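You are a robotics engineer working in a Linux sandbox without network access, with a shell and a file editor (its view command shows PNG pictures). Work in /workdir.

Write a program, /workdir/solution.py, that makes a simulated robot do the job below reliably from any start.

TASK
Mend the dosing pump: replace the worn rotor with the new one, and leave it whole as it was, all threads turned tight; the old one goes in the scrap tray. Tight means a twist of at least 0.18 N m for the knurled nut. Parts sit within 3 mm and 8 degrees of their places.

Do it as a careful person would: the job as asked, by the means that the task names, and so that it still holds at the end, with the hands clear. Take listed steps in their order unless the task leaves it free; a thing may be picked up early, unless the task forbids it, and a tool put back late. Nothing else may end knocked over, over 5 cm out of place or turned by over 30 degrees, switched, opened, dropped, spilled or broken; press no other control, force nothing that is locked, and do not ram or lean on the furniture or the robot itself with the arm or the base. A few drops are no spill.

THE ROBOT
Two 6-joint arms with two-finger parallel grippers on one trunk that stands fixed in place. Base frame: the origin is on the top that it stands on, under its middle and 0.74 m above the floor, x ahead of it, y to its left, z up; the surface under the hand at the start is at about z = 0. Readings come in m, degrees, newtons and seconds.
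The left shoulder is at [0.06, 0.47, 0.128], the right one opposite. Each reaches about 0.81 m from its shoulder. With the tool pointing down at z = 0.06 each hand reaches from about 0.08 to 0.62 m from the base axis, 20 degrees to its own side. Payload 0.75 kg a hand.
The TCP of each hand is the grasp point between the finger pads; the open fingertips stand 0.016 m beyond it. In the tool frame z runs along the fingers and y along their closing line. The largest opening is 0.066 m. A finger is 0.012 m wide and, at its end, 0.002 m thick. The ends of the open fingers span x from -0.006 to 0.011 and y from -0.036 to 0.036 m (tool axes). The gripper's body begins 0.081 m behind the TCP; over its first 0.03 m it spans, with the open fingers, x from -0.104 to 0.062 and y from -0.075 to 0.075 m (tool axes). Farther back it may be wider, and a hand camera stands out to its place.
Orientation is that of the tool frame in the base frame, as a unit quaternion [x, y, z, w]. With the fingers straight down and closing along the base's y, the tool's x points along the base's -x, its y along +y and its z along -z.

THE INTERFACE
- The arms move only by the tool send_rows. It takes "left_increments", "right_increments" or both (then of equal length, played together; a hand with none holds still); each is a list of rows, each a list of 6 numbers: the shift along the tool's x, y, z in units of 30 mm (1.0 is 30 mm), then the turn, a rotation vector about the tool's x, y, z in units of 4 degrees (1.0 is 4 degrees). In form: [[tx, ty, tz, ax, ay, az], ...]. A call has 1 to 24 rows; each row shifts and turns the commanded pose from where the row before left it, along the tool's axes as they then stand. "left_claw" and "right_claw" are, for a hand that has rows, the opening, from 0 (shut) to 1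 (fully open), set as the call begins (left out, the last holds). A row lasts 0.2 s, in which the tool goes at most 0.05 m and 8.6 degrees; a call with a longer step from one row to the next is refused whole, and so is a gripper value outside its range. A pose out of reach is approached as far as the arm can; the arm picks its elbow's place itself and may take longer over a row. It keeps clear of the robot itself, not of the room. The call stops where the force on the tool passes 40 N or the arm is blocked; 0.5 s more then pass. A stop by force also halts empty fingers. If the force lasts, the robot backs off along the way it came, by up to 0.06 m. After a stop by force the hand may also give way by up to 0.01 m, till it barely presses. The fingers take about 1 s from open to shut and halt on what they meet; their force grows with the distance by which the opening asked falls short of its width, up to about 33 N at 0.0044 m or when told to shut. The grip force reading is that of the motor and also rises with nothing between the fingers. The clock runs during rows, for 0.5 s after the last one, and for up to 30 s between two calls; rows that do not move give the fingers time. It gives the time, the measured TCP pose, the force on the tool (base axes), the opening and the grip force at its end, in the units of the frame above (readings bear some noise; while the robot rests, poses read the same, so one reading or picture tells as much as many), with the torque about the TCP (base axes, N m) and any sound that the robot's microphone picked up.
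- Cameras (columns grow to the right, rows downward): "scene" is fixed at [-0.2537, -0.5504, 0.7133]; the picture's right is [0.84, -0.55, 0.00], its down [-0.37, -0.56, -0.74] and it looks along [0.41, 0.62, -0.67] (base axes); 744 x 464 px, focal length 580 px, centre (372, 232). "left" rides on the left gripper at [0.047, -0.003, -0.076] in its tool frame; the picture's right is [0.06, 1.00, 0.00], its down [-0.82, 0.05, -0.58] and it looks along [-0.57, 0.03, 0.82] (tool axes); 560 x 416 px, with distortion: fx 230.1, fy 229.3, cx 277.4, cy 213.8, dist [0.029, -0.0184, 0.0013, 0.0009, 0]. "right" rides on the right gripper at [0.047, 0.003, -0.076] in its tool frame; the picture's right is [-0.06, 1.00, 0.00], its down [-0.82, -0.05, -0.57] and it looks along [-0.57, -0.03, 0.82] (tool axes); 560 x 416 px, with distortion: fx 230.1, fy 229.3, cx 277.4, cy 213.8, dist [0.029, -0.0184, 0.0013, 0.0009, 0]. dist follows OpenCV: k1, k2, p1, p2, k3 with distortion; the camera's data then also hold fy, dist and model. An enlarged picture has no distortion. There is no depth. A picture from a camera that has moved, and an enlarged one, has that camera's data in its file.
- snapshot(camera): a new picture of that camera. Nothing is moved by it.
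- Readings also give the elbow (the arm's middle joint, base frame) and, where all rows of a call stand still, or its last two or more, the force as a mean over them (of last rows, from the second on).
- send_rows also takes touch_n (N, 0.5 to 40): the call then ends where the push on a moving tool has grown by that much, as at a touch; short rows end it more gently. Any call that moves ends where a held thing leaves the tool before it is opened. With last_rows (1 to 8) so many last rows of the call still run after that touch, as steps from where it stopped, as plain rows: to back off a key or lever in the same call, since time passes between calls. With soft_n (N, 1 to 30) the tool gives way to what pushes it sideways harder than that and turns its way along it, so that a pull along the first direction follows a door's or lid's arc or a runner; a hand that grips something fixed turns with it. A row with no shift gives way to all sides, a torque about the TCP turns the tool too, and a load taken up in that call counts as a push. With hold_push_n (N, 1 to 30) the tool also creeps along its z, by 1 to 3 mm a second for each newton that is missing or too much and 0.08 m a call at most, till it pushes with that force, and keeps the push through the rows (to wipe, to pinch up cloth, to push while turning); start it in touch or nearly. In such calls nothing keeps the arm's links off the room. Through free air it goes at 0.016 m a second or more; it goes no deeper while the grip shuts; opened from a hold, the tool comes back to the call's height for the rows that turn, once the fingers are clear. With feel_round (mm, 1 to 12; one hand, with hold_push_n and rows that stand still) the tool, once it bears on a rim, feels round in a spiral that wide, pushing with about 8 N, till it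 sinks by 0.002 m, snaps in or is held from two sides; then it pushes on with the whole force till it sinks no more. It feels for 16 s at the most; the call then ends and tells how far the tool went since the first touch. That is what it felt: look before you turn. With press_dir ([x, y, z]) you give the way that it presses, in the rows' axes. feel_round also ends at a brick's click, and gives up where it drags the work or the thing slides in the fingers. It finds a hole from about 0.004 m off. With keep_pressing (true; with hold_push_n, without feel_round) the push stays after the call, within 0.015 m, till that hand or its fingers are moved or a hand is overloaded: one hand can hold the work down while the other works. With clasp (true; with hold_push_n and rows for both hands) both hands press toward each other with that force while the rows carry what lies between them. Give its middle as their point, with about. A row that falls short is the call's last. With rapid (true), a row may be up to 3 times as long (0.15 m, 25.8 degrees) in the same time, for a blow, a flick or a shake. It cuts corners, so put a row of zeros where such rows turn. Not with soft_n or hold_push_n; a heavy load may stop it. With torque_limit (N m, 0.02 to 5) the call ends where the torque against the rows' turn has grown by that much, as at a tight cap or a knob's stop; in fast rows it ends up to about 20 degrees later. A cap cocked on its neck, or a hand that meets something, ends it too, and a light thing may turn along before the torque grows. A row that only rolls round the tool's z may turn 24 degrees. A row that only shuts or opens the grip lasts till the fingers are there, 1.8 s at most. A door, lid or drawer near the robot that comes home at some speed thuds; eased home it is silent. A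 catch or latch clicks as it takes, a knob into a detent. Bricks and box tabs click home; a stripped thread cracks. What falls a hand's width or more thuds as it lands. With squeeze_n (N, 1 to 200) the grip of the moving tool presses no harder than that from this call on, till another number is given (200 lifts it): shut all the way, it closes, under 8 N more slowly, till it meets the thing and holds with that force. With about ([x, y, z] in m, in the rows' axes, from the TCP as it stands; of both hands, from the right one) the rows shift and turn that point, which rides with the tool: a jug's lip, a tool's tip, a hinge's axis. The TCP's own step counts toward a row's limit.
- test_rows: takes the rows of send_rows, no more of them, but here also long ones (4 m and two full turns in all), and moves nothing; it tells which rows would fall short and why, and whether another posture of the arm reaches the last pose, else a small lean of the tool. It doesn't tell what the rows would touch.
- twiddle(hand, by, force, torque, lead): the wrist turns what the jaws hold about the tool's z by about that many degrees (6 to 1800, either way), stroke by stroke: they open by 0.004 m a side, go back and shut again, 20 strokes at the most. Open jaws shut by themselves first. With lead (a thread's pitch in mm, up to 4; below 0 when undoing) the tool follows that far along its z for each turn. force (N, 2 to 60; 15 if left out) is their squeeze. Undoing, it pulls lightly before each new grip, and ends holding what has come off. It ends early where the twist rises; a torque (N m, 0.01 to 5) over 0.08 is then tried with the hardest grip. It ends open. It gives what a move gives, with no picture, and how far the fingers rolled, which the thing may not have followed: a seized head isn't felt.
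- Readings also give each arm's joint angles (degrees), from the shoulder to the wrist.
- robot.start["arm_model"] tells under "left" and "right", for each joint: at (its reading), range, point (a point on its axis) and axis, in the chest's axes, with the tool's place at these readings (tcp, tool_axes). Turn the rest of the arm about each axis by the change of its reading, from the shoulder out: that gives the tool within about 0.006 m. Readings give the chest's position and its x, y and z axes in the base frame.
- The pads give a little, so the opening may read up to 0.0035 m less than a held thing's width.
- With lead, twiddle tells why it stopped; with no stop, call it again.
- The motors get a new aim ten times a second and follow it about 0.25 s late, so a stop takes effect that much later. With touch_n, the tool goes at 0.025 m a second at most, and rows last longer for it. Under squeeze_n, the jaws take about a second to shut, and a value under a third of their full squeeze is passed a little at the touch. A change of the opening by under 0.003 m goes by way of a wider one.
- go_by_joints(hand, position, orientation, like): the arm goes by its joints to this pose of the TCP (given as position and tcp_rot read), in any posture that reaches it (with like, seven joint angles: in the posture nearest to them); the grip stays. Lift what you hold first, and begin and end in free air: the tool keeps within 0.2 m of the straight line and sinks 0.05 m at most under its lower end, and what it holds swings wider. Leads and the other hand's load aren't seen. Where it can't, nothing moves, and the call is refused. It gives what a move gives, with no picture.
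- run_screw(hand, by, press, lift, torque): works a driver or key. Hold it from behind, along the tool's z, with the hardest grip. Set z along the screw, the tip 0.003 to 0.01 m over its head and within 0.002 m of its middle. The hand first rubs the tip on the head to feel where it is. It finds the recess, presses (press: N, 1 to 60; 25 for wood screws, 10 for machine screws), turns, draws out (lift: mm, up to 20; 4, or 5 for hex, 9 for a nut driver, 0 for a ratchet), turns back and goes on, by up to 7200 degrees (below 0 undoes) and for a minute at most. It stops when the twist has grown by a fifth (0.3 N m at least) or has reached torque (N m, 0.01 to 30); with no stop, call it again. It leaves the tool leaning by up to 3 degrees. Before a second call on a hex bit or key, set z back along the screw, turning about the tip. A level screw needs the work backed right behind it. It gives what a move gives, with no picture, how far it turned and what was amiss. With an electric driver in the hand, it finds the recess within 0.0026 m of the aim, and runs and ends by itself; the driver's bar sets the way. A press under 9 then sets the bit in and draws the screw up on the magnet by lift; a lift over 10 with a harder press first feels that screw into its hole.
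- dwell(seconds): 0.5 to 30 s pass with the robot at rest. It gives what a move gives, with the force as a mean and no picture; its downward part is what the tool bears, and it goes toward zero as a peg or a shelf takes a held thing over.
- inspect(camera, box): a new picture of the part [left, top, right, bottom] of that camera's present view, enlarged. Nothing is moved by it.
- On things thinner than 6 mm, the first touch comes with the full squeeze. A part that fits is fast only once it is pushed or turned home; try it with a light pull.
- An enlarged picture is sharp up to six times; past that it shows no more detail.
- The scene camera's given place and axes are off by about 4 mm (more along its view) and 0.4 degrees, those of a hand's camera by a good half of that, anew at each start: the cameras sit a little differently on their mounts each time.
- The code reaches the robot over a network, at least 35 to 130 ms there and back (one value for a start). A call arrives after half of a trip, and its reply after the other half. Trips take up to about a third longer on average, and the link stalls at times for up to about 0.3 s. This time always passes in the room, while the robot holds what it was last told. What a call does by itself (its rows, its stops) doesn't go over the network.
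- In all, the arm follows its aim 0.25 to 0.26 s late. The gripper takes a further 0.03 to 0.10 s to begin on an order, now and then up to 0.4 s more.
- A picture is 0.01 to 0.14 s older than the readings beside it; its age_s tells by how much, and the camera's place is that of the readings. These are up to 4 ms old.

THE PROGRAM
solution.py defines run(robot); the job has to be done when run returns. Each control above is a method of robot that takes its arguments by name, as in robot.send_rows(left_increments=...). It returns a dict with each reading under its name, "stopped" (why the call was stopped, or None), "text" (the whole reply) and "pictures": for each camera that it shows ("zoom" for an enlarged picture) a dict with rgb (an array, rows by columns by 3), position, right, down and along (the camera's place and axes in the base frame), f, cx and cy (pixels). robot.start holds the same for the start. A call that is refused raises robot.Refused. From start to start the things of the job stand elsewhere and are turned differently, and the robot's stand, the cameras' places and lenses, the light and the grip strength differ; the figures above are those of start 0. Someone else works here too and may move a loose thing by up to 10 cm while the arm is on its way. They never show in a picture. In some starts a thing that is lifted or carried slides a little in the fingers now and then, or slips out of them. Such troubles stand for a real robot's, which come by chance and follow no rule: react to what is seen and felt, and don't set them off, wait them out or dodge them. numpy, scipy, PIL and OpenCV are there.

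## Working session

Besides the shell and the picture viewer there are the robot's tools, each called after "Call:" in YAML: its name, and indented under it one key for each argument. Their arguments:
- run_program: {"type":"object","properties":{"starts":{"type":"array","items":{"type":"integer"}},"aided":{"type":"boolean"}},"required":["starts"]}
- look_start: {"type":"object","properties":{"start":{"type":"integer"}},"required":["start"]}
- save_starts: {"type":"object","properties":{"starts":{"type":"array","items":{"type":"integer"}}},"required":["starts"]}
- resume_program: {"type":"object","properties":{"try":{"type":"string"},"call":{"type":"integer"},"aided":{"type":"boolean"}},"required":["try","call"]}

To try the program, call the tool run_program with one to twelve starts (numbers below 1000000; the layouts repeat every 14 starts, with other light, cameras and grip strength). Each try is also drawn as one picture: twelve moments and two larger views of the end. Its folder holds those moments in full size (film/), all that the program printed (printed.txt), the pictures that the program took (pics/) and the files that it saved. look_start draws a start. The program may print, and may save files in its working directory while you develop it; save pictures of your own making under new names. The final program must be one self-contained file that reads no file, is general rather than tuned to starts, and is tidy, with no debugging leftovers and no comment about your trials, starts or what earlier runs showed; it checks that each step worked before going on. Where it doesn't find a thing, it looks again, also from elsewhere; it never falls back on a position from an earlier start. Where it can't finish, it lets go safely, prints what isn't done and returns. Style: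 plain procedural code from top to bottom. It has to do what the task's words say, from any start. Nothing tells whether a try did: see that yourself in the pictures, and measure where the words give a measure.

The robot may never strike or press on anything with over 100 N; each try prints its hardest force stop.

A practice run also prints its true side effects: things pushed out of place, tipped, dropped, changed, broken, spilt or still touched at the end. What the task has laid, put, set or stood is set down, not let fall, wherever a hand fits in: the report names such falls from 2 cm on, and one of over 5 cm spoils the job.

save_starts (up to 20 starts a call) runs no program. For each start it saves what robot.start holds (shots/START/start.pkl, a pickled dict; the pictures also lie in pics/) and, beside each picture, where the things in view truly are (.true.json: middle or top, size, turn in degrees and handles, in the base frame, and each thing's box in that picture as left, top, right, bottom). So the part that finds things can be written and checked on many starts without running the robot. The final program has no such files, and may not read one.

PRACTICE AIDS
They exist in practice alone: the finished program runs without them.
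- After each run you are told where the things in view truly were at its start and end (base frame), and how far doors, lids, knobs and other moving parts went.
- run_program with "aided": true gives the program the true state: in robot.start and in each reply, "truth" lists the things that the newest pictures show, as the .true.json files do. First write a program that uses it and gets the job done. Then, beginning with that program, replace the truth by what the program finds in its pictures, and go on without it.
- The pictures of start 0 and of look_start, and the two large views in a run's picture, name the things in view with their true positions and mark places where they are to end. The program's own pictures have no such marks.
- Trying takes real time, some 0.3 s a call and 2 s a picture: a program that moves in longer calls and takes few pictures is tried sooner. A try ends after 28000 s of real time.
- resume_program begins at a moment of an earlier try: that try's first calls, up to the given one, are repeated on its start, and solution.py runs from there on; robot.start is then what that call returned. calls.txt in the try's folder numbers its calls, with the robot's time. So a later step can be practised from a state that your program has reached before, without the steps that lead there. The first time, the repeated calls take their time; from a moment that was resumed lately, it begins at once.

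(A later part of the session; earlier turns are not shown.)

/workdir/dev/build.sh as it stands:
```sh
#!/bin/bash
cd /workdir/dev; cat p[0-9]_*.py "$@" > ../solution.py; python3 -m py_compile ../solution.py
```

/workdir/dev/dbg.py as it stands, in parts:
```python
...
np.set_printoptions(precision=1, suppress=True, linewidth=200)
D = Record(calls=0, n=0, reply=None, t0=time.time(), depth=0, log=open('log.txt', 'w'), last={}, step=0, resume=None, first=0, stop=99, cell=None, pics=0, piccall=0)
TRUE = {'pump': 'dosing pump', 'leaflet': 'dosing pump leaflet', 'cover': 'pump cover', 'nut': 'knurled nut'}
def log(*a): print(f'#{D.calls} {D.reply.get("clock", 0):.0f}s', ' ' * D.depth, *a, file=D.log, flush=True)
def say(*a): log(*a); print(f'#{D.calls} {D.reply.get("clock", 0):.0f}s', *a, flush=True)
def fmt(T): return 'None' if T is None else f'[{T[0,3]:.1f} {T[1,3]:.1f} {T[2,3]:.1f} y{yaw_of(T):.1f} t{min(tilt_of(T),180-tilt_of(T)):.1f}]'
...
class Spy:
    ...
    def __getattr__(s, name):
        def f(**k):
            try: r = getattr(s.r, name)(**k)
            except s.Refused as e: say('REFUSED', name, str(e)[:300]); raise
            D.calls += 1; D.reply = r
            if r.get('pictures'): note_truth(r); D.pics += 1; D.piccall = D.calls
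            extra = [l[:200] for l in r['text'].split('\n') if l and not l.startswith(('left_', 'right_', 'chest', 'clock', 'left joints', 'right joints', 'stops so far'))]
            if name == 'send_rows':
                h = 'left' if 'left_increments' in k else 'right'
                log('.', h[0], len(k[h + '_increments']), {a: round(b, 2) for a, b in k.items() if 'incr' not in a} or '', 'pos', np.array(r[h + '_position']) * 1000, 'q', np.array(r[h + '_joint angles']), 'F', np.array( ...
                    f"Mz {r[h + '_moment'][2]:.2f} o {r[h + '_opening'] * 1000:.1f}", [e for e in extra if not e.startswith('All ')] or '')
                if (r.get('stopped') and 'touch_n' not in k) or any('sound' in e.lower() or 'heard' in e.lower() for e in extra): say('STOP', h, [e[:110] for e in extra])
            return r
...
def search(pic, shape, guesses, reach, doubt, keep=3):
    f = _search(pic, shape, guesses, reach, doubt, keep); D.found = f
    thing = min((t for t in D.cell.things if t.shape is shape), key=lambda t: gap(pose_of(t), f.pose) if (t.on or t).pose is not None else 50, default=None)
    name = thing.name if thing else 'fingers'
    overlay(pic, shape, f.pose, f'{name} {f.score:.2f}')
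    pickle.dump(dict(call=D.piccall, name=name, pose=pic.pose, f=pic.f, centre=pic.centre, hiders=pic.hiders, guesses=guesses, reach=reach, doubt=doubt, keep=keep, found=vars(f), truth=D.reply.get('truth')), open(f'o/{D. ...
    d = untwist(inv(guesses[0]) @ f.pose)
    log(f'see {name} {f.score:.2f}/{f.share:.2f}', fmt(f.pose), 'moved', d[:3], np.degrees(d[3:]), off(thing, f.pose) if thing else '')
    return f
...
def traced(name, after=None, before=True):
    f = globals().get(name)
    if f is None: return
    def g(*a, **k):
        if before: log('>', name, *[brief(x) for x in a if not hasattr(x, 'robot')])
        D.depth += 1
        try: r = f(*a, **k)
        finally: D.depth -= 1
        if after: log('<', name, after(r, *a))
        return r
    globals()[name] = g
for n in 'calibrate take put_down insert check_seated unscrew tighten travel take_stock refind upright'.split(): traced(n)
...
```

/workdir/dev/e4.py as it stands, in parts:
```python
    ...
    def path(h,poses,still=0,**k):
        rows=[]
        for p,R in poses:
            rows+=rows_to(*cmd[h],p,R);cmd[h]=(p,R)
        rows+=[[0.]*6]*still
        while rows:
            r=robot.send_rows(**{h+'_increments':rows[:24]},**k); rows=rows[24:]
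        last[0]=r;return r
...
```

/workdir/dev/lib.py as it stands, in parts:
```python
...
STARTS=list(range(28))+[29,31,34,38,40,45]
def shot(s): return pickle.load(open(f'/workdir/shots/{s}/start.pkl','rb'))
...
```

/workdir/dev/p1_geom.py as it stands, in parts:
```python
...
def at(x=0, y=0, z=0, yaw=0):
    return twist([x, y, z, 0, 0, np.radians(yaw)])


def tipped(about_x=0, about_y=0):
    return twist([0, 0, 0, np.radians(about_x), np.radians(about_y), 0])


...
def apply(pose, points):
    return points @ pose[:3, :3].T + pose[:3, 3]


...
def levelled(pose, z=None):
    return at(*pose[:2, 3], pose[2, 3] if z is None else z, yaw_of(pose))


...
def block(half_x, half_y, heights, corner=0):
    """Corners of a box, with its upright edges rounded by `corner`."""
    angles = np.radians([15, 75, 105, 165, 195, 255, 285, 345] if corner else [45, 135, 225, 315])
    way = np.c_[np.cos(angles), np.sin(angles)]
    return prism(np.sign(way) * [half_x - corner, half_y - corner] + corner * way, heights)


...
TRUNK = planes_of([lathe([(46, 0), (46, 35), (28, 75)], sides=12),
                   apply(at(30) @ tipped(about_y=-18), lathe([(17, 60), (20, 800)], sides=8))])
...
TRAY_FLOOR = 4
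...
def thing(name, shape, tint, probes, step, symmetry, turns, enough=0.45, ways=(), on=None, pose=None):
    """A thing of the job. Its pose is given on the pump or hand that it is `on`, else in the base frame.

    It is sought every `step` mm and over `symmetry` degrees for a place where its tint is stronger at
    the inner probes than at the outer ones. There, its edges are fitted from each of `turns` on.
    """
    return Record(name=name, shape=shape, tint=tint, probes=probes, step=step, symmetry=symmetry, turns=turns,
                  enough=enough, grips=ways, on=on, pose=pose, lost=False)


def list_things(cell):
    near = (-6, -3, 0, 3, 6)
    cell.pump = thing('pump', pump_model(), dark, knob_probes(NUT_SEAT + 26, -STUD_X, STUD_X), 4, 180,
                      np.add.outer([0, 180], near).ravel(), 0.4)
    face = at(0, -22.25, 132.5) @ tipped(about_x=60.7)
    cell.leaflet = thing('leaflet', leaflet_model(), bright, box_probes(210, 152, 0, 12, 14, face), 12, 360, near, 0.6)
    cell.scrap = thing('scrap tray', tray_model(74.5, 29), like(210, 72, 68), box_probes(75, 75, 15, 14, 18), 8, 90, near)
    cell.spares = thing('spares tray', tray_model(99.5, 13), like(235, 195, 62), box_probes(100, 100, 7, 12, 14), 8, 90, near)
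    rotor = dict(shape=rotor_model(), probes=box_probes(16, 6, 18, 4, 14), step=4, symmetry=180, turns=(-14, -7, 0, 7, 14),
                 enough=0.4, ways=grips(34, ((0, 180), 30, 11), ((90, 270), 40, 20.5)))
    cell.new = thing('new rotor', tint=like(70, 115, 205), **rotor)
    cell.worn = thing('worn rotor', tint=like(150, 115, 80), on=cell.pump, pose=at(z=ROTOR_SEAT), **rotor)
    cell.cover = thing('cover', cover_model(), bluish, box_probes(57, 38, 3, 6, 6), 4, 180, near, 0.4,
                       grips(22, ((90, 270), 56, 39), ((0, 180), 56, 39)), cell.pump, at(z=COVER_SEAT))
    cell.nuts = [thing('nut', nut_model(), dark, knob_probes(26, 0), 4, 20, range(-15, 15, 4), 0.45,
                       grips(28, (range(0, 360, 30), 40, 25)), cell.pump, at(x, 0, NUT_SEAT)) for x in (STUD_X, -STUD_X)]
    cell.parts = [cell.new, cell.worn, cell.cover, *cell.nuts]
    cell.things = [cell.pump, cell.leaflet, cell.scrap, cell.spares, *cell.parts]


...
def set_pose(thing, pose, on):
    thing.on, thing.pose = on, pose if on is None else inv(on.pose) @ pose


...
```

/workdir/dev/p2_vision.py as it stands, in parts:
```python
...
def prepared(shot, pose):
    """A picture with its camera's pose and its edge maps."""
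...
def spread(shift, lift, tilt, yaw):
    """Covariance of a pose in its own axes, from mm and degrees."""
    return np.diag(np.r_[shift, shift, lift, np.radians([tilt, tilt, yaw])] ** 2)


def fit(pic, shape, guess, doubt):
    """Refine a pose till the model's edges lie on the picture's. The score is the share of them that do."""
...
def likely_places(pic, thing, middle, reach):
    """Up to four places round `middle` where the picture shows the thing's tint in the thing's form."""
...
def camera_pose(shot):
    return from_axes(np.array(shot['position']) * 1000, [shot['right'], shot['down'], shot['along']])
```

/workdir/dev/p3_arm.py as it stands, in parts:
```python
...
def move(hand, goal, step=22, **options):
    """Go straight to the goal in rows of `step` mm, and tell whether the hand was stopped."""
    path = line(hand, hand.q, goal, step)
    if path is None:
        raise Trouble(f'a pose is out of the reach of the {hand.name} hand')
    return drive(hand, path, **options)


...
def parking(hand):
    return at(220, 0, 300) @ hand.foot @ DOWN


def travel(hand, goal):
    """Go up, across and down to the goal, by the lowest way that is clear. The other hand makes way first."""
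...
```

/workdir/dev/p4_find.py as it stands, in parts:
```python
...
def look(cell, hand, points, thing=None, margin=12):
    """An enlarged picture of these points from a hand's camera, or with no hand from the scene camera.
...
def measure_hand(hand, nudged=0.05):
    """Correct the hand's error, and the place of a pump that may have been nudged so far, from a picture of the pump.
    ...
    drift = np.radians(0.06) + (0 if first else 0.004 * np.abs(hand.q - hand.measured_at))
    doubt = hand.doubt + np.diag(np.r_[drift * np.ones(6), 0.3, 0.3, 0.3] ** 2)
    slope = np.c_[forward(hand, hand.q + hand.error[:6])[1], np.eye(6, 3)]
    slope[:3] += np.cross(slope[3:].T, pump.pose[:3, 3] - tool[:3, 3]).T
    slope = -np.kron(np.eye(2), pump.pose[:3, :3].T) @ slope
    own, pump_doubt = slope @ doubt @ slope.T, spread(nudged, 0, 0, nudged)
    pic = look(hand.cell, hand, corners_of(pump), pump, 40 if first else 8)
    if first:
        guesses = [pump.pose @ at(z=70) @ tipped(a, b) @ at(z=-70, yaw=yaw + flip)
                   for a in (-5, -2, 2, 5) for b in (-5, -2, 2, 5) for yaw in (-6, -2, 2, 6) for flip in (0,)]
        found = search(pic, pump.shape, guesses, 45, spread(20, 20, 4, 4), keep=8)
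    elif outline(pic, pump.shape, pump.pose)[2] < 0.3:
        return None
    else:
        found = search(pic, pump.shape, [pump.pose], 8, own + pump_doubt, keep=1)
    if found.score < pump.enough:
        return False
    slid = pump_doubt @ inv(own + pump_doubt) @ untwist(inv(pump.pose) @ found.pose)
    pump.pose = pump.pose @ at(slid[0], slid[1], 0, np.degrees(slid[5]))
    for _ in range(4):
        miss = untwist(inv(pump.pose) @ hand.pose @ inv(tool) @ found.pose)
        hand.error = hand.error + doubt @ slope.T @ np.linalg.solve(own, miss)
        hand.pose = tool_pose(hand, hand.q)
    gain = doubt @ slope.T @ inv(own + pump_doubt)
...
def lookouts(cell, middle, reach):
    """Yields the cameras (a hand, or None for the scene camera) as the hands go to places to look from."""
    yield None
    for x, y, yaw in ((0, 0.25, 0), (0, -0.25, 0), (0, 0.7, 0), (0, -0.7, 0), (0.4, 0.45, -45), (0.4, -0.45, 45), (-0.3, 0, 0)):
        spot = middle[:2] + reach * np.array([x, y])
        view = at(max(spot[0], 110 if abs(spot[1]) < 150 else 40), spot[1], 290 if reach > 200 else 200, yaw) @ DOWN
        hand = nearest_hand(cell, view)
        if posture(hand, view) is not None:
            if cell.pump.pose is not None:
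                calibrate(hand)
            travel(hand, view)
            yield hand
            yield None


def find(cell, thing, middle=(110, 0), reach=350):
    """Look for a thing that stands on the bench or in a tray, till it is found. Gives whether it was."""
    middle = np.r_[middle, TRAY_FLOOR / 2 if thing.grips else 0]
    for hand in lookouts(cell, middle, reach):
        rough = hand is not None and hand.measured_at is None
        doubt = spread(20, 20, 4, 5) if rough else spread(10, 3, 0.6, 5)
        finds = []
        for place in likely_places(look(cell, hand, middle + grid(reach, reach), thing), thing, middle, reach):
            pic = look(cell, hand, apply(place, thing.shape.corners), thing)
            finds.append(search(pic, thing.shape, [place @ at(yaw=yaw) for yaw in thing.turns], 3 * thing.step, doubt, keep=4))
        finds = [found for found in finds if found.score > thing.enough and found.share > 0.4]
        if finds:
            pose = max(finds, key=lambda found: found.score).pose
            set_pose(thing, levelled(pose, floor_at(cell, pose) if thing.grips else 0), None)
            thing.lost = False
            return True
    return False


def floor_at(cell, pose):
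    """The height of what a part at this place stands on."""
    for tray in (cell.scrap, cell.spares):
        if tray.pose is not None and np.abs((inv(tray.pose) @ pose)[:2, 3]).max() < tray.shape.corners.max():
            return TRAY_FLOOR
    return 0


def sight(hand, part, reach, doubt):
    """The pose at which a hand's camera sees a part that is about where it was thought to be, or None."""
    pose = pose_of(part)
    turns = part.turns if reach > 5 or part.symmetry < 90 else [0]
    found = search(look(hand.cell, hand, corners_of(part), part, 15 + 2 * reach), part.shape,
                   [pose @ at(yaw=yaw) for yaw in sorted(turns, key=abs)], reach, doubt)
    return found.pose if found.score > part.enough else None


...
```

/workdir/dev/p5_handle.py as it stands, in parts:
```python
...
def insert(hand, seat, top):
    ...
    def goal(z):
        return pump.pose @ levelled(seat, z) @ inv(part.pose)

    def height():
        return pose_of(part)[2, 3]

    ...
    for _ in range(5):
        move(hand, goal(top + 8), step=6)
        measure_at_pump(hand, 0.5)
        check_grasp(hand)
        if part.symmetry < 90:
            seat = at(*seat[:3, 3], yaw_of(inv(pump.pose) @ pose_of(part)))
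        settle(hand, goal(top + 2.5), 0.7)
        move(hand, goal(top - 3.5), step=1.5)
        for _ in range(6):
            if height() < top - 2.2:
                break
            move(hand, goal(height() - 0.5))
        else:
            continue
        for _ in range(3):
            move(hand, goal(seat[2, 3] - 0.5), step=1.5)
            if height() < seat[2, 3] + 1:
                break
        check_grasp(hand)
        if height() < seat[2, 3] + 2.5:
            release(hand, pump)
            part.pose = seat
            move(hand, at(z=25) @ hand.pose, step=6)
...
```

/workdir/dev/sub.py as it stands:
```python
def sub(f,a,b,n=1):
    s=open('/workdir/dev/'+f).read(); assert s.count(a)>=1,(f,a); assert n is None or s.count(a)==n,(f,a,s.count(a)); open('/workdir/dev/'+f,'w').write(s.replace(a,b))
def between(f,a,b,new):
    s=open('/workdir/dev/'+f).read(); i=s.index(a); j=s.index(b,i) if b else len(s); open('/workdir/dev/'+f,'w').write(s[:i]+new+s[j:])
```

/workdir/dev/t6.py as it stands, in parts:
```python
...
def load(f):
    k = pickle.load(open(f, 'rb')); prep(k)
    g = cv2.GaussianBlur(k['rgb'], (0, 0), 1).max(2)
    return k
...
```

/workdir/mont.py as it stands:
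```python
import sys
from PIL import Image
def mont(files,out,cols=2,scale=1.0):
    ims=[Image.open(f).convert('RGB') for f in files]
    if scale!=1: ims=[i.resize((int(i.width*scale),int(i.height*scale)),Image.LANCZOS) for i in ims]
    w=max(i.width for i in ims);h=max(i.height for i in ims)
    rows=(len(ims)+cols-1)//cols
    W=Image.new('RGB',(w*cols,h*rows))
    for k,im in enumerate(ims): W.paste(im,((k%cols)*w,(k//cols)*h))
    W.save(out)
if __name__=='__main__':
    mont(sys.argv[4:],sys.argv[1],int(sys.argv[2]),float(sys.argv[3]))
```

```bash
cd /workdir/dev; export OMP_NUM_THREADS=1; python3 - <<'E'
from sub import *
sub('p1_geom.py','turns=turns,\n','turns=sorted(turns, key=abs),\n')
sub('p4_find.py','for yaw in sorted(turns, key=abs)]','for yaw in turns]')
between('p4_find.py','def find(','def floor_at','''def fit_near(cell, hand, thing, place, reach):
    """Fit a standing thing near a place in an enlarged picture."""
    doubt = spread(20, 20, 4, 5) if hand is not None and hand.measured_at is None else spread(10, 3, 0.6, 5)
    pic = look(cell, hand, apply(place, thing.shape.corners), thing, reach)
    return search(pic, thing.shape, [place @ at(yaw=yaw) for yaw in thing.turns], reach, doubt, keep=4)


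def find(cell, thing, middle=(110, 0), reach=350):
    """Look for a thing that stands on the bench or in a tray, till it is found. Gives whether it was."""
    middle = np.r_[middle, TRAY_FLOOR / 2 if thing.grips else 0]
    space = middle + block(reach, reach, [0, thing.shape.corners[:, 2].max()])
    for hand in lookouts(cell, middle, reach):
        places = likely_places(look(cell, hand, space, thing), thing, middle, reach)
        finds = [fit_near(cell, hand, thing, place, 3 * thing.step) for place in places]
        finds = [found for found in finds if found.score > thing.enough and found.share > 0.4]
        if finds:
            best = max(finds, key=lambda found: found.score)
            if hand is not None and hand.measured_at is None:
                travel(hand, parking(hand))
                truer = fit_near(cell, None, thing, levelled(best.pose, 0), 32)
                best = truer if truer.score > 0.8 * thing.enough and truer.share > 0.3 else best
            set_pose(thing, levelled(best.pose, floor_at(cell, best.pose) if thing.grips else 0), None)
            thing.lost = False
            return True
    return False


''')
sub('p1_geom.py','np.add.outer([0, 180], near).ravel(), 0.4)','np.add.outer([0, 180], near).ravel(), 0.33)')
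sub('p4_find.py','''        guesses = [pump.pose @ at(z=70) @ tipped(a, b) @ at(z=-70, yaw=yaw + flip)
                   for a in (-5, -2, 2, 5) for b in (-5, -2, 2, 5) for yaw in (-6, -2, 2, 6) for flip in (0,)]
        found = search(pic, pump.shape, guesses, 45, spread(20, 20, 4, 4), keep=8)
''','''        guesses = [pump.pose @ at(z=70) @ tipped(a, b) @ at(z=-70, yaw=yaw)
                   for a in (-5, -2, 2, 5) for b in (-5, -2, 2, 5) for yaw in (-6, -2, 2, 6)]
        found = search(pic, pump.shape, guesses, 45, spread(20, 20, 4, 4), keep=8)
        turned = fit(pic, pump.shape, found.pose @ at(yaw=180), spread(20, 20, 4, 4))
        if turned.score > found.score and all(arm.measured_at is None for arm in hand.cell.hands):
            pump.pose = pump.pose @ at(yaw=180)
            return measure_hand(hand)
''')
sub('p4_find.py','if found.score < pump.enough:','if found.score < 0.4:')
sub('p4_find.py','290 if reach > 200','300 if reach > 200')
sub('p5_handle.py','''        for _ in range(6):
            if height() < top - 2.2:
                break
            move(hand, goal(height() - 0.5))
        else:
            continue
''','''        for _ in range(6):
            if height() > top - 2.2:
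                move(hand, goal(height() - 0.5))
        if height() > top - 2.2:
            continue
''')
sub('dbg.py','''{D.reply.get("clock", 0):.0f}s''','{D.clock:.0f}s',2)
sub('dbg.py','piccall=0)','piccall=0, clock=0)')
sub('dbg.py','D.calls += 1; D.reply = r','D.calls += 1; D.reply = r; D.clock = r.get("clock", D.clock)')
sub('dbg.py','''    globals()[name] = g''','''    g.__name__ = name; globals()[name] = g''')
sub('dbg.py',"pickle.dump(dict(call=D.piccall,","pickle.dump(dict(n=D.pics, call=D.piccall,")
E
cat >> lib.py <<'E'
def saved(path):
    """a search saved by dbg.py -> (pic, dict)"""
    import os
    from PIL import Image
    d=pickle.load(open(path,'rb')); run=os.path.dirname(os.path.dirname(os.path.abspath(path)))
    fs=sorted((f for f in glob.glob(run+'/pics/*.png') if not os.path.basename(f).startswith('000')),key=lambda f:int(os.path.basename(f).split('_')[0]))
    rgb=np.array(Image.open(fs[d['n']-1]).convert('RGB'))
    pic=prepared(dict(rgb=rgb,f=d['f'],cx=d['centre'][0]+.5,cy=d['centre'][1]+.5),d['pose']); pic.hiders=d['hiders']
    return pic,d
E
ls ../runs/023_start0/film | head -3
cat > t12.py <<'E'
exec(open('lib.py').read())
from PIL import Image
c=Record(); list_things(c)
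p=dict(shot(0)['pictures']['scene']); f=sorted(glob.glob('/workdir/runs/023_start0/film/*'))[2]; print(f)
p['rgb']=np.array(Image.open(f).convert('RGB')); print(p['rgb'].shape)
pic=prepared(p,camera_pose(p)); pic.hiders=TRUNK
for pl in likely_places(pic,c.leaflet,np.array([110,0,0]),350):
    r=search(pic,c.leaflet.shape,[pl@at(yaw=y) for y in c.leaflet.turns],36,spread(10,3,.6,5),4); print(fmt(pl),fmt(r.pose),r.score,r.share)
E
python3 t12.py
```

```text
00_0s.png
01_43s.png
02_69s.png
/workdir/runs/023_start0/film/02_69s.png
(400, 640, 3)
[-83.1 229.3 0.0 yaw 89.9 tilt 0.0] [-83.8 247.0 -0.3 yaw 89.7 tilt 0.2] 0.2978304338132281 0.9364548494983278
[303.1 12.1 0.0 yaw -90.4 tilt 0.0] [315.5 15.8 -0.2 yaw -90.6 tilt 0.0] 0.2830490196086301 1.0
[73.8 132.8 0.0 yaw 150.9 tilt 0.0] [81.9 106.7 -0.1 yaw 157.4 tilt 0.1] 0.32923357358593164 0.8888888888888888
[122.1 24.1 0.0 yaw -161.0 tilt 0.0] [149.2 24.4 -0.6 yaw -154.2 tilt 0.2] 0.2500501337597056 1.0
```

```bash
cd /workdir/dev; export OMP_NUM_THREADS=1; sed -i "s/Image.open(f).convert('RGB'))/Image.open(f).convert('RGB').resize((744,464)))/" t12.py; python3 t12.py; ./build.sh dbg.py
```

```text
/workdir/runs/023_start0/film/02_69s.png
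(464, 744, 3)
[291.0 -120.7 0.0 yaw -103.2 tilt 0.0] [334.7 -109.8 0.3 yaw -96.9 tilt 0.4] 0.32413010667932046 1.0
[399.7 -84.5 0.0 yaw -90.4 tilt 0.0] [383.7 -88.3 1.4 yaw -92.2 tilt 0.9] 0.6452695838619152 1.0
[73.8 -12.1 0.0 yaw 147.6 tilt 0.0] [86.8 -7.2 0.1 yaw 154.3 tilt 0.1] 0.2159160294911398 0.9652173913043478
[97.9 -229.3 0.0 yaw 19.3 tilt 0.0] [121.4 -246.3 -0.1 yaw 25.0 tilt 0.1] 0.17971736588692963 0.6655844155844156
```

Call:
run_program:
  starts: [1,3,6,12]
  aided: true

```text
start 1: the program ran to its end; ended at 543 s after 266 calls; force stops 0; side effects: doser cover is still touched; picture: runs/024_start1/film.png
truly, at the start (base frame, m): dosing pump middle [0.16, 0.123, 0.05], turned -86.0 degrees; new rotor middle [0.063, 0.103, 0.016], turned -84.0 degrees; pump cover middle [0.16, 0.123, 0.094], turned -86.0 degrees; knurled nut middle [0.157, 0.169, 0.104], turned -86.0 degrees; knurled nut middle [0.164, 0.077, 0.104], turned -86.0 degrees; worn rotor middle [0.16, 0.123, 0.082], turned -86.0 degrees; scrap tray top [0.147, -0.176, 0.004], turned -104.0 degrees; spares tray middle [0.25, 0.378, 0.007], turned -67.0 degrees; scrap tray middle [0.147, -0.176, 0.015], turned -104.0 degrees
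truly, at the end (base frame, m): dosing pump middle [0.159, 0.124, 0.05], turned -87.0 degrees; new rotor middle [0.063, 0.103, 0.016], turned -84.0 degrees; pump cover middle [0.213, 0.302, 0.023], turned -88.0 degrees; knurled nut middle [0.127, 0.259, 0.016], turned -102.0 degrees; knurled nut middle [0.191, 0.0, 0.016], turned -102.0 degrees; worn rotor middle [0.159, 0.124, 0.082], turned -87.0 degrees; scrap tray top [0.147, -0.176, 0.004], turned -104.0 degrees; spares tray middle [0.25, 0.378, 0.007], turned -67.0 degrees; dosing pump leaflet middle [0.364, -0.024, 0.133], turned -89.0 degrees; scrap tray middle [0.147, -0.176, 0.015], turned -104.0 degrees
#0 0s STEP 0 survey  real 1
#84 209s STEP 1 set_aside nut real 314
#170 365s STEP 2 set_aside nut real 480
#241 508s STEP 3 set_aside cover real 639
#265 543s TROUBLE the cover met something as it was set down @ set_aside put_down
Not done: the cover met something as it was set down
#266 543s END pics 94 real 682

start 3: the program ran to its end; ended at 499 s after 244 calls; force stops 0; side effects: none; picture: runs/024_start3/film.png
truly, at the start (base frame, m): dosing pump middle [0.162, 0.021, 0.05], turned 76.0 degrees; pump cover middle [0.162, 0.021, 0.094], turned 76.0 degrees; knurled nut middle [0.151, -0.023, 0.104], turned 76.0 degrees; knurled nut middle [0.174, 0.066, 0.104], turned 76.0 degrees; worn rotor middle [0.162, 0.021, 0.082], turned 76.0 degrees; scrap tray top [0.081, 0.266, 0.004], turned 100.0 degrees; scrap tray middle [0.081, 0.266, 0.015], turned 100.0 degrees; spares tray middle [0.088, -0.266, 0.007], turned 104.0 degrees
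truly, at the end (base frame, m): dosing pump middle [0.162, 0.021, 0.05], turned 76.0 degrees; new rotor middle [0.161, -0.283, 0.02], turned 107.0 degrees; pump cover middle [0.073, -0.256, 0.014], turned 104.0 degrees; knurled nut middle [0.131, -0.112, 0.016], turned -1.0 degrees; knurled nut middle [0.144, 0.158, 0.016], turned 61.0 degrees; worn rotor middle [0.083, 0.268, 0.02], turned 9.0 degrees; scrap tray top [0.081, 0.266, 0.004], turned 100.0 degrees; spares tray middle [0.088, -0.266, 0.007], turned 104.0 degrees; scrap tray middle [0.081, 0.266, 0.015], turned 100.0 degrees; dosing pump leaflet middle [-0.187, 0.08, 0.133], turned 94.0 degrees
#0 0s STEP 0 survey  real 1
#16 9s STEP 1 set_aside nut real 85
#91 210s STEP 2 set_aside nut real 281
#182 393s STEP 3 set_aside cover real 480
#210 436s STEP 4 scrap worn rotor real 529
#236 482s STEP 5 mount new rotor real 577
#243 497s TROUBLE the new rotor is not where it was @ mount bring take see_standing
Not done: the new rotor is not where it was
#244 497s END pics 73 real 594

start 6: the program ran to its end; ended at 957 s after 535 calls; force stops 0; side effects: none; picture: runs/024_start6/film.png
truly, at the start (base frame, m): dosing pump middle [0.118, -0.117, 0.05], turned -92.0 degrees; new rotor middle [0.139, 0.131, 0.02], turned 121.0 degrees; pump cover middle [0.118, -0.117, 0.094], turned -92.0 degrees; knurled nut middle [0.12, -0.071, 0.104], turned -92.0 degrees; knurled nut middle [0.117, -0.163, 0.104], turned -92.0 degrees; worn rotor middle [0.118, -0.117, 0.082], turned -92.0 degrees; scrap tray top [0.243, -0.354, 0.004], turned -118.0 degrees; scrap tray middle [0.243, -0.354, 0.015], turned -118.0 degrees
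truly, at the end (base frame, m): dosing pump middle [0.117, -0.121, 0.05], turned -93.0 degrees; new rotor middle [0.117, -0.12, 0.082], turned -92.0 degrees; pump cover middle [0.117, -0.121, 0.094], turned -93.0 degrees; knurled nut middle [0.12, -0.075, 0.104], turned -142.0 degrees; knurled nut middle [0.115, -0.167, 0.104], turned -140.0 degrees; worn rotor middle [0.245, -0.356, 0.02], turned 65.0 degrees; scrap tray top [0.243, -0.354, 0.004], turned -118.0 degrees; scrap tray middle [0.243, -0.354, 0.015], turned -118.0 degrees
#0 0s STEP 0 survey  real 1
#31 64s STEP 1 set_aside nut real 145
#115 256s STEP 2 set_aside nut real 365
#196 409s STEP 3 set_aside cover real 527
#221 452s STEP 4 scrap worn rotor real 573
#249 502s STEP 5 mount new rotor real 633
#321 621s STEP 6 mount cover real 752
#353 661s STEP 7 mount nut real 801
#387 699s STEP 8 tighten nut real 844
#445 802s STEP 9 mount nut real 956
#476 845s STEP 10 tighten nut real 1010
#533 948s STEP 11 park  real 1125
#535 958s END pics 155 real 1130

start 12: the program ran to its end; ended at 595 s after 278 calls; force stops 0; side effects: none; picture: runs/024_start12/film.png
truly, at the start (base frame, m): dosing pump middle [0.12, 0.039, 0.05], turned 91.0 degrees; new rotor middle [0.122, -0.251, 0.02], turned 137.0 degrees; pump cover middle [0.12, 0.039, 0.094], turned 91.0 degrees; knurled nut middle [0.12, -0.007, 0.104], turned 91.0 degrees; knurled nut middle [0.119, 0.085, 0.104], turned 91.0 degrees; worn rotor middle [0.12, 0.039, 0.082], turned 91.0 degrees; scrap tray top [0.12, 0.231, 0.004], turned 90.0 degrees; scrap tray middle [0.12, 0.231, 0.015], turned 90.0 degrees; spares tray middle [0.129, -0.247, 0.007], turned 71.0 degrees
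truly, at the end (base frame, m): dosing pump middle [0.12, 0.039, 0.05], turned 91.0 degrees; new rotor middle [0.122, -0.251, 0.02], turned 137.0 degrees; pump cover middle [0.28, 0.035, 0.01], turned 71.0 degrees; knurled nut middle [0.28, -0.063, 0.016], turned 56.0 degrees; knurled nut middle [0.302, 0.133, 0.016], turned 56.0 degrees; worn rotor middle [0.116, 0.236, 0.02], turned -2.0 degrees; scrap tray top [0.12, 0.231, 0.004], turned 90.0 degrees; scrap tray middle [0.12, 0.231, 0.015], turned 90.0 degrees; dosing pump leaflet middle [-0.16, 0.08, 0.133], turned 89.0 degrees; spares tray middle [0.129, -0.247, 0.007], turned 71.0 degrees
#0 0s STEP 0 survey  real 1
#70 151s STEP 1 set_aside nut real 266
#139 313s STEP 2 set_aside nut real 428
#221 498s STEP 3 set_aside cover real 639
#251 554s STEP 4 scrap worn rotor real 692
#277 594s STEP 5 mount new rotor real 731
#277 594s TROUBLE no hand can take the new rotor to its place @ mount bring
Not done: no hand can take the new rotor to its place
#278 594s END pics 103 real 733
```

```bash
cd /workdir/runs; cat > /workdir/dev/lg.sh <<'E'
#!/bin/bash
# lg.sh run from to [pattern-to-drop]
awk -F'[# ]' -v a=$2 -v b=$3 '$2>=a && $2<=b' /workdir/runs/$1/log.txt | grep -v "${4:- \. [lr] \|< move\|measure_hand}" | sed 's/  */ /g; s/\[ /[/g' | cut -c1-${W:-150}
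E
chmod +x /workdir/dev/lg.sh; for s in 1 3 6 12; do echo == $s; /workdir/dev/lg.sh 024_start$s 0 $(grep -m1 'STEP 1' 024_start$s/log.txt | awk -F'[# ]' '{print $2}') | grep -v 'see [a-z ]* 0\.[012]' | grep -v 'travel' | cut -c1-140; done
```

```text
== 1
#0 0s STEP 0 survey real 1
#2 4s > find leaflet
#4 4s see leaflet 0.83/1.00 [366.1 -19.9 -0.0 y-88.9 t0.5] moved [7.9 -9.4 -0. ] [0.1 0.5 1.5] 
#5 4s see leaflet 0.46/1.00 [325.7 -38.1 -1.5 y-92.5 t0.8] moved [-14.2 33.2 -1.5] [0.3 -0.8 4.3] 
#5 4s < find True [366.1 -19.9 0.0 y-88.9 t0.0]
#5 4s > find pump
#7 4s see pump 0.53/1.00 [160.0 127.2 -1.8 y-85.8 t0.5] moved [4.8 -4.5 -1.8] [-0.6 0.6 178.4] off[-0.3 3.9 -1.8] 0
#10 4s < find True [160.0 127.2 0.0 y-85.8 t0.0]
#10 4s > find spares tray
#13 4s see spares tray 0.34/0.72 [279.8 310.0 -0.2 y31.3 t0.0] moved [0.8 9.3 -0.2] [0. 0. -7.2] off[29.8 -68. -0.7] 8
#13 4s > calibrate left
#17 40s see fingers 0.98/0.89 [152.8 126.9 212.0 y-0.1 t0.5] moved [-3.4 1. 2.7] [0. -0. 0.1] 
#17 40s < measure_mount True [50.3 -4.3 -78.6]
#18 40s see pump 0.65/0.86 [187.3 124.5 -0.1 y-89.9 t5.5] moved [-4.7 32.7 2.4] [9.8 6.9 1.7] off[22.6 0.3 -0.3] -4
#23 68s > calibrate right
#31 90s see fingers 0.85/0.88 [150.3 -7.8 207.4 y-0.0 t0.6] moved [-0.5 2.1 2.6] [0. -0. -0.1] 
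#31 90s < measure_mount True [47.9 1.3 -77.9]
#32 90s see pump 0.57/0.79 [182.3 114.2 -5.3 y-87.5 t3.8] moved [5.1 28.5 -4.2] [8.1 3.7 4. ] off[19.3 -7.4 -5.4] -1
#37 108s > calibrate left
#44 128s see spares tray 0.30/0.86 [267.1 341.1 -0.7 y22.2 t0.1] moved [-3.5 24.8 -0.7] [-0. 0.1 6.8] off[17.1 -36.9 -1.2] -1
#45 128s see spares tray 0.31/0.70 [197.6 358.8 -2.5 y23.3 t0.1] moved [4.1 7.8 -2.5] [-0.1 0. -3.7] off[-52.4 -19.2 -3. ] 0
#48 128s see spares tray 0.34/0.72 [279.5 309.8 -0.1 y31.3 t0.1] moved [0.4 9.3 -0.1] [-0. -0. -7.3] off[29.5 -68.2 -0.6] 8
#48 128s > calibrate right
#56 148s > calibrate left
#65 167s see spares tray 0.34/0.72 [279.7 309.9 -0.1 y31.3 t0.0] moved [0.6 9.3 -0.1] [0. -0. -7.2] off[29.7 -68.1 -0.6] 8
#65 167s > calibrate right
#73 184s see spares tray 0.36/0.72 [279.8 310.0 -0.1 y31.3 t0.0] moved [-8.7 -4.4 -0.1] [0. -0. 0.5] off[29.8 -68. -0.6] 8
#73 184s < find False None
#73 184s > find scrap tray
#75 184s see scrap tray 0.70/1.00 [143.4 -173.8 0.3 y76.1 t1.1] moved [-10.2 12. 0.3] [0.9 -0.7 1.1] off[-3.4 1.9 -0.2] 0
#75 184s < find True [143.4 -173.8 0.0 y76.1 t0.0]
#75 184s > find new rotor
#77 184s see new rotor 0.46/0.23 [61.7 104.7 2.0 y84.8 t0.0] moved [1.7 3.1 0. ] [0. 0. 14.1] off[-1.3 1.7 1.7] -11
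#77 184s > calibrate left
#84 209s see new rotor 0.74/1.00 [65.3 105.3 -1.4 y96.4 t0.4] moved [-0.7 -1.3 -3.4] [-0.3 -0.1 8. ] off[2.2 2.3 -1.7] 0
#84 209s < find True [65.3 105.3 0.0 y96.4 t0.0]
#84 209s STEP 1 set_aside nut real 314
#84 209s > unscrew nut
#84 209s > go_to_nut nut -1
#84 209s > calibrate left
== 3
#0 0s STEP 0 survey real 1
#2 9s > find leaflet
#4 9s see leaflet 0.86/0.94 [-194.4 76.4 -2.5 y94.8 t0.2] moved [-7.8 3.5 -2.5] [0.2 -0.1 -1.5] 
#5 9s < find True [-194.4 76.4 0.0 y94.8 t0.0]
#5 9s > find pump
#7 9s see pump 0.60/1.00 [158.6 18.0 -1.1 y76.2 t0.2] moved [3.5 2.4 -1.1] [-0.1 0.2 1.2] off[-3.5 -2.8 -1.1] 0
#10 9s < find True [158.6 18.0 0.0 y76.2 t0.0]
#10 9s > find spares tray
#12 9s see spares tray 0.97/0.57 [87.9 -270.7 0.4 y14.4 t0.3] moved [1.7 -0.6 0.4] [-0.2 0.2 2.8] off[-0.1 -4.7 -0.1] 0
#12 9s < find True [87.9 -270.7 0.0 y14.4 t0.0]
#12 9s > find scrap tray
#14 9s see scrap tray 0.70/1.00 [76.3 259.5 0.9 y10.8 t0.1] moved [5. -4.5 0.9] [-0.1 0. -5.2] off[-4.7 -6.4 0.4] 1
#14 9s < find True [76.3 259.5 0.0 y10.8 t0.0]
#14 9s > find new rotor
#16 9s see new rotor 0.63/1.00 [139.0 -223.4 1.3 y77.7 t0.4] moved [2.6 1. -0.7] [0.3 -0. -10.8] off[-1.9 -1.4 -3. ] 1
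#16 9s < find True [139.0 -223.4 4.0 y77.7 t0.0]
#16 9s STEP 1 set_aside nut real 85
#16 9s > unscrew nut
#16 9s > go_to_nut nut -1
#16 9s > calibrate left
== 6
#0 0s STEP 0 survey real 1
#2 4s > find leaflet
#4 4s see leaflet 0.89/0.54 [395.2 -33.3 -3.3 y-87.7 t0.2] moved [-3.2 -4.3 -3.3] [0.1 -0.1 -0.6] 
#7 4s < find True [395.2 -33.3 0.0 y-87.7 t0.0]
#7 4s > find pump
#17 37s see pump 0.62/1.00 [134.9 -117.0 -8.9 y-92.1 t2.7] moved [-6.7 -7.2 -8.9] [1.6 -3.9 -179.5] off[14.7 -0.7 -9. ] -0
#24 64s see pump 0.54/0.80 [123.0 -131.4 -0.7 y-92.1 t0.3] moved [14.9 -11.4 -0.7] [0.3 -0.1 0. ] off[4.7 -14.3 -0.7] -0
#24 64s < find True [123.0 -131.4 0.0 y-92.1 t0.0]
#24 64s > find spares tray
#26 64s see spares tray 0.75/1.00 [75.8 167.2 1.0 y85.7 t0.6] moved [-0. 2.4 1. ] [0.2 0.6 1. ] 
#26 64s < find True [75.8 167.2 0.0 y85.7 t0.0]
#26 64s > find scrap tray
#28 64s see scrap tray 0.59/0.76 [245.9 -369.5 0.7 y63.8 t0.3] moved [-24.9 17.3 0.7] [-0.2 0.1 -11.2] off[2.9 -15.5 0.2] 2
#29 64s see scrap tray 0.53/0.64 [213.9 -351.2 0.2 y61.8 t0.2] moved [-0.8 -1.1 0.2] [-0.2 0. 2.9] off[-29.1 2.8 -0.3] -0
#29 64s < find True [245.9 -369.5 0.0 y63.8 t0.0]
#29 64s > find new rotor
#31 64s see new rotor 0.80/1.00 [143.1 117.7 2.0 y122.3 t0.1] moved [0.2 0.9 -0. ] [0.1 0. -1.5] off[4.1 -13.3 -2.4] 1
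#31 64s < find True [143.1 117.7 4.0 y122.3 t0.0]
#31 64s STEP 1 set_aside nut real 145
#31 64s > unscrew nut
#31 64s > go_to_nut nut -1
#31 64s > calibrate right
== 12
#0 0s STEP 0 survey real 1
#2 9s > find leaflet
#7 9s see leaflet 0.35/0.38 [118.4 -35.3 -0.3 y-8.7 t0.1] moved [-17.8 10. -0.3] [-0. -0.1 1.4] 
#20 23s see leaflet 0.31/0.65 [147.0 217.1 0.3 y-0.8 t0.1] moved [37. -24.3 0.3] [0.1 0.1 -0.8] off[307.1 136.8 -0.2] -90
#32 49s see leaflet 0.35/0.11 [-17.0 134.1 -0.2 y-35.4 t0.0] moved [-6.4 -20.3 -0.2] [0. 0. 6.8] off[143. 54.1 -0.7] -124
#33 49s see leaflet 0.74/0.64 [398.3 -275.2 -3.1 y-1.1 t0.6] moved [23. -21.6 -3.1] [-0.6 -0.1 -0.6] off[558. -353.9 -3.7] -90
#35 49s < find True [398.3 -275.2 0.0 y-1.1 t0.0]
#35 49s > find pump
#47 94s see pump 0.56/1.00 [131.9 45.0 -2.9 y90.9 t1.5] moved [2.8 -4. -2.9] [-1. -1.1 -0.7] off[11.1 5. -2.9] -0
#53 120s < find True [131.9 45.0 0.0 y90.9 t0.0]
#53 120s > find spares tray
#54 120s > calibrate left
#59 132s see fingers 0.98/0.87 [122.8 41.4 207.8 y0.3 t0.7] moved [-0.6 -1.1 1.2] [0. 0. -0.1] 
#59 132s < measure_mount True [47.5 -1.7 -77.4]
#60 132s see pump 0.69/0.86 [129.7 41.5 2.4 y90.5 t2.1] moved [-10.1 7.1 3.4] [2.8 4.4 5.6] off[8. 1.8 2.3] -0
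#63 151s see spares tray 0.72/0.59 [142.8 -245.7 -0.1 y71.2 t0.1] moved [1.1 -0.7 -0.1] [0.1 -0.1 -2. ] off[13.9 1.3 -0.6] 0
#63 151s < find True [142.8 -245.7 0.0 y71.2 t0.0]
#63 151s > find scrap tray
#65 151s see scrap tray 0.77/1.00 [125.2 241.0 -1.5 y-0.7 t0.7] moved [7.3 2.3 -1.5] [0.5 -0.4 -0.7] off[5.1 9.8 -2. ] -1
#65 151s < find True [125.2 241.0 0.0 y-0.7 t0.0]
#65 151s > find new rotor
#68 151s > calibrate left
#70 151s see new rotor 0.43/1.00 [134.2 -240.6 0.5 y136.0 t0.2] moved [-3.4 -0.4 -1.5] [0.2 0. 12.2] off[12.3 10.4 -3.9] -1
#70 151s < find True [134.2 -240.6 4.0 y136.0 t0.0]
#70 151s STEP 1 set_aside nut real 266
#70 151s > unscrew nut
#70 151s > go_to_nut nut -1
#70 151s > calibrate left
```

```bash
cd /workdir/runs; ls 024_start12/pics | grep png | head -22 | tr '\n' ' '; echo; ls 024_start1/pics | grep png | head -30 | tr '\n' ' '; python3 ../mont.py /workdir/m.png 3 .62 024_start12/pics/004_zoom.png 024_start12/o/0033_*.jpg 024_start12/o/0053*.jpg 024_start1/pics/004_zoom.png 024_start1/o/0013*.jpg 024_start1/o/0044*.jpg 024_start6/pics/004_zoom.png 024_start3/pics/004_zoom.png 024_start6/o/0024*.jpg
```

```text
000_left.png 000_right.png 000_scene.png 004_zoom.png 005_zoom.png 006_zoom.png 007_zoom.png 009_zoom.png 014_zoom.png 015_zoom.png 017_zoom.png 018_zoom.png 019_zoom.png 020_zoom.png 021_zoom.png 022_zoom.png 024_zoom.png 025_zoom.png 033_zoom.png 034_zoom.png 035_zoom.png 036_zoom.png 
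000_left.png 000_right.png 000_scene.png 003_zoom.png 004_zoom.png 006_zoom.png 007_zoom.png 008_zoom.png 010_zoom.png 011_zoom.png 012_zoom.png 013_zoom.png 015_zoom.png 016_zoom.png 022_zoom.png 023_zoom.png 026_zoom.png 027_zoom.png 028_zoom.png 029_zoom.png 040_zoom.png 041_zoom.png 044_zoom.png 045_zoom.png 046_zoom.png 047_zoom.png 054_zoom.png 055_zoom.png 056_zoom.png 057_zoom.png 
```

View /workdir/m.png

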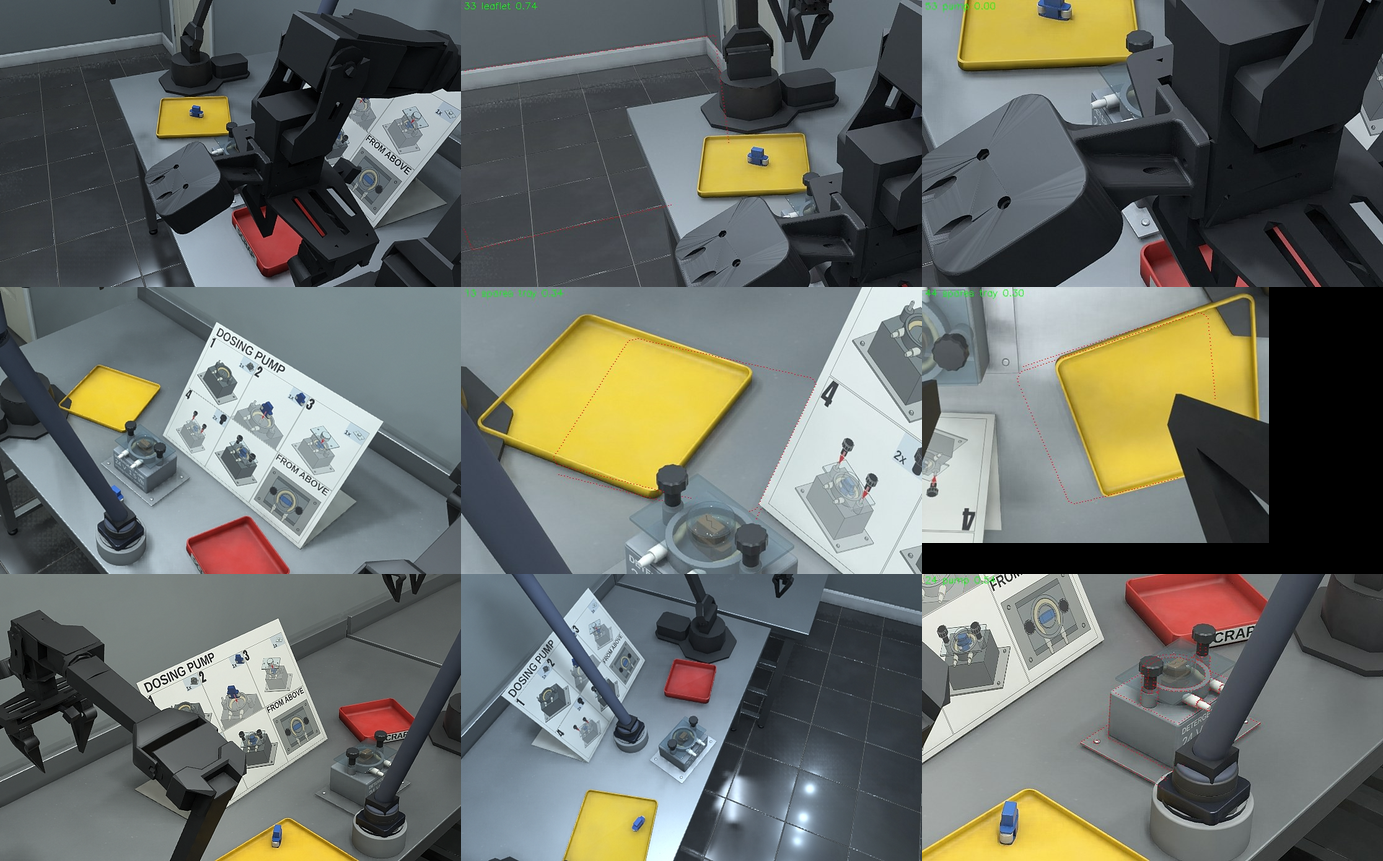

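```bash
cd /workdir/dev; export OMP_NUM_THREADS=1; cat > tt.py <<'E'
import pickle,glob,sys
for run in sys.argv[2:]:
    last={}
    for f in sorted(glob.glob(f'/workdir/runs/{run}/o/*.pkl')):
        d=pickle.load(open(f,'rb'))
        for t in d['truth'] or []:
            if t['name']==sys.argv[1] and 'centre' in t:
                v=(t['centre'],t['yaw'],t['tilt'])
                if v!=last.get(0): print(run,d['call'],v,'(last seen',last.get(1),')')
                last[0]=v; last[1]=d['call']
E
python3 tt.py 'new rotor' 024_start3; ./lg.sh 024_start3 184 244 'measure_hand\| \. [lr]\|see pump\|settle\|grasp' | grep -v '< move' | cut -c1-130
python3 - <<'E'
exec(open('lib.py').read())
for s in STARTS:
    p=shot(s)['pictures']['scene']; print(s,(np.array(p['position'])*1000).round().astype(int),round(p['f']),end='; ')
E
```

```text
024_start3 9 ([0.141, -0.222, 0.02], 77.0, 0) (last seen None )
024_start3 243 ([0.161, -0.283, 0.02], 107.0, 0) (last seen 210 )
#199 417s see cover 0.59/0.82 [159.1 15.9 109.2 y76.2 t0.7] moved [-0.6 -0. -1. ] [0.4 0.3 0.1] off[-2.8 -3. -1.1] 0
#199 417s > put_down right [69.6 -262.0 4.0 y104.4 t0.0]
#199 417s > travel right [69.1 -262.3 51.4 y14.5 t0.5]
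#203 425s see cover 0.59/0.82 [68.9 -262.4 30.3 y104.5 t1.1] moved [-0.2 0.2 0.1] [-0.6 -0.2 -0.3] off[-3.3 -4.6 0.1] 0
#210 436s see cover 0.70/0.89 [70.0 -260.9 3.1 y104.4 t0.3] moved [0.4 0.3 -0.9] [-0.2 0.2 0.3] off[-3. -4.9 -1.1] 0
#210 436s STEP 4 scrap worn rotor real 529
#210 436s < plan (left [0.0 0.0 34.0 y180.0 t0.0] [76.3 259.5 4.0 y10.8 t0.0])
#210 436s > take left worn rotor [0.0 0.0 34.0 y180.0 t0.0]
#210 436s > calibrate left
#211 438s > travel left [159.7 18.2 155.0 y-103.9 t0.0]
#211 438s > travel right [280.1 -470.0 300.0 y-0.0 t0.0]
#226 465s see worn rotor 0.62/0.65 [159.1 18.3 93.0 y77.2 t1.4] moved [-0.7 -0.3 -0.2] [-0.2 1.4 1.2] off[-2.8 -3.4 -0.3] 1
#226 465s > put_down left [76.3 259.5 4.0 y10.8 t0.0]
#226 465s > travel left [76.4 259.5 60.4 y-170.0 t1.4]
#231 474s see worn rotor 0.56/0.60 [75.5 261.4 29.3 y11.0 t1.0] moved [0.1 0.1 -0.2] [0.9 -0.2 -0.1] off[-5.5 -4.9 2. ] 1
#236 482s see worn rotor 0.67/1.00 [76.4 262.3 4.5 y9.8 t0.4] moved [-0.1 -0.6 0.5] [-0.4 0.1 -0.9] off[-6.5 -5.6 0.1] 1
#236 482s STEP 5 mount new rotor real 577
#236 482s < plan (right [0.0 0.0 34.0 y-0.0 t0.0] [159.6 18.2 66.0 y76.0 t0.0])
#236 482s > take right new rotor [0.0 0.0 34.0 y-0.0 t0.0]
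#236 482s > calibrate right
#237 485s > travel right [139.0 -223.4 93.0 y77.7 t0.0]
#237 485s > travel left [280.1 470.0 300.0 y-0.0 t0.0]
#243 497s see new rotor 0.02/1.00 [145.4 -225.9 4.0 y90.4 t0.0] moved [-1.1 -6.8 0. ] [-0. 0. 12.7] off[-15.6 57.1 -0.3] -17
#243 497s TROUBLE the new rotor is not where it was @ mount bring take see_standing
#244 497s TRUTH [('dosing pump', [0.162, 0.021, 0.05], 76.0, 0), ('new rotor', [0.161, -0.283, 0.02], 107.0, 0), ('pump cover', [0
#244 497s END pics 73 real 594
0 [-254 -550  713] 580; 1 [-350 -503  921] 626; 2 [-301  580  626] 613; 3 [ 358 -386  879] 537; 4 [-326 -699  998] 637; 5 [-275 -621  631] 557; 6 [-554  925  874] 637; 7 [-255  531  741] 596; 8 [-169 -412  864] 521; 9 [-258 -607  697] 628; 10 [  706 -1133  1177] 637; 11 [-342 -456  714] 625; 12 [420 666 594] 637; 13 [-462  630  990] 637; 14 [-399 -644 1048] 637; 15 [-247 -740  761] 627; 16 [-182  618  690] 585; 17 [ 578 -542  605] 637; 18 [-402  741  821] 637; 19 [-341  381  718] 637; 20 [-221  640  860] 633; 21 [-185  452  849] 554; 22 [-636 -565  936] 637; 23 [-701  765 1309] 637; 24 [ 593 -790  983] 637; 25 [-543 -982 1245] 637; 26 [ 508  721 1043] 637; 27 [-320  347  799] 534; 29 [-254  630  706] 637; 31 [ 409  692 1159] 637; 34 [-217  753  731] 636; 38 [ 490 -975  795] 637; 40 [ 473 -643 1096] 637; 45 [ 862 1173 1063] 637; 
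```

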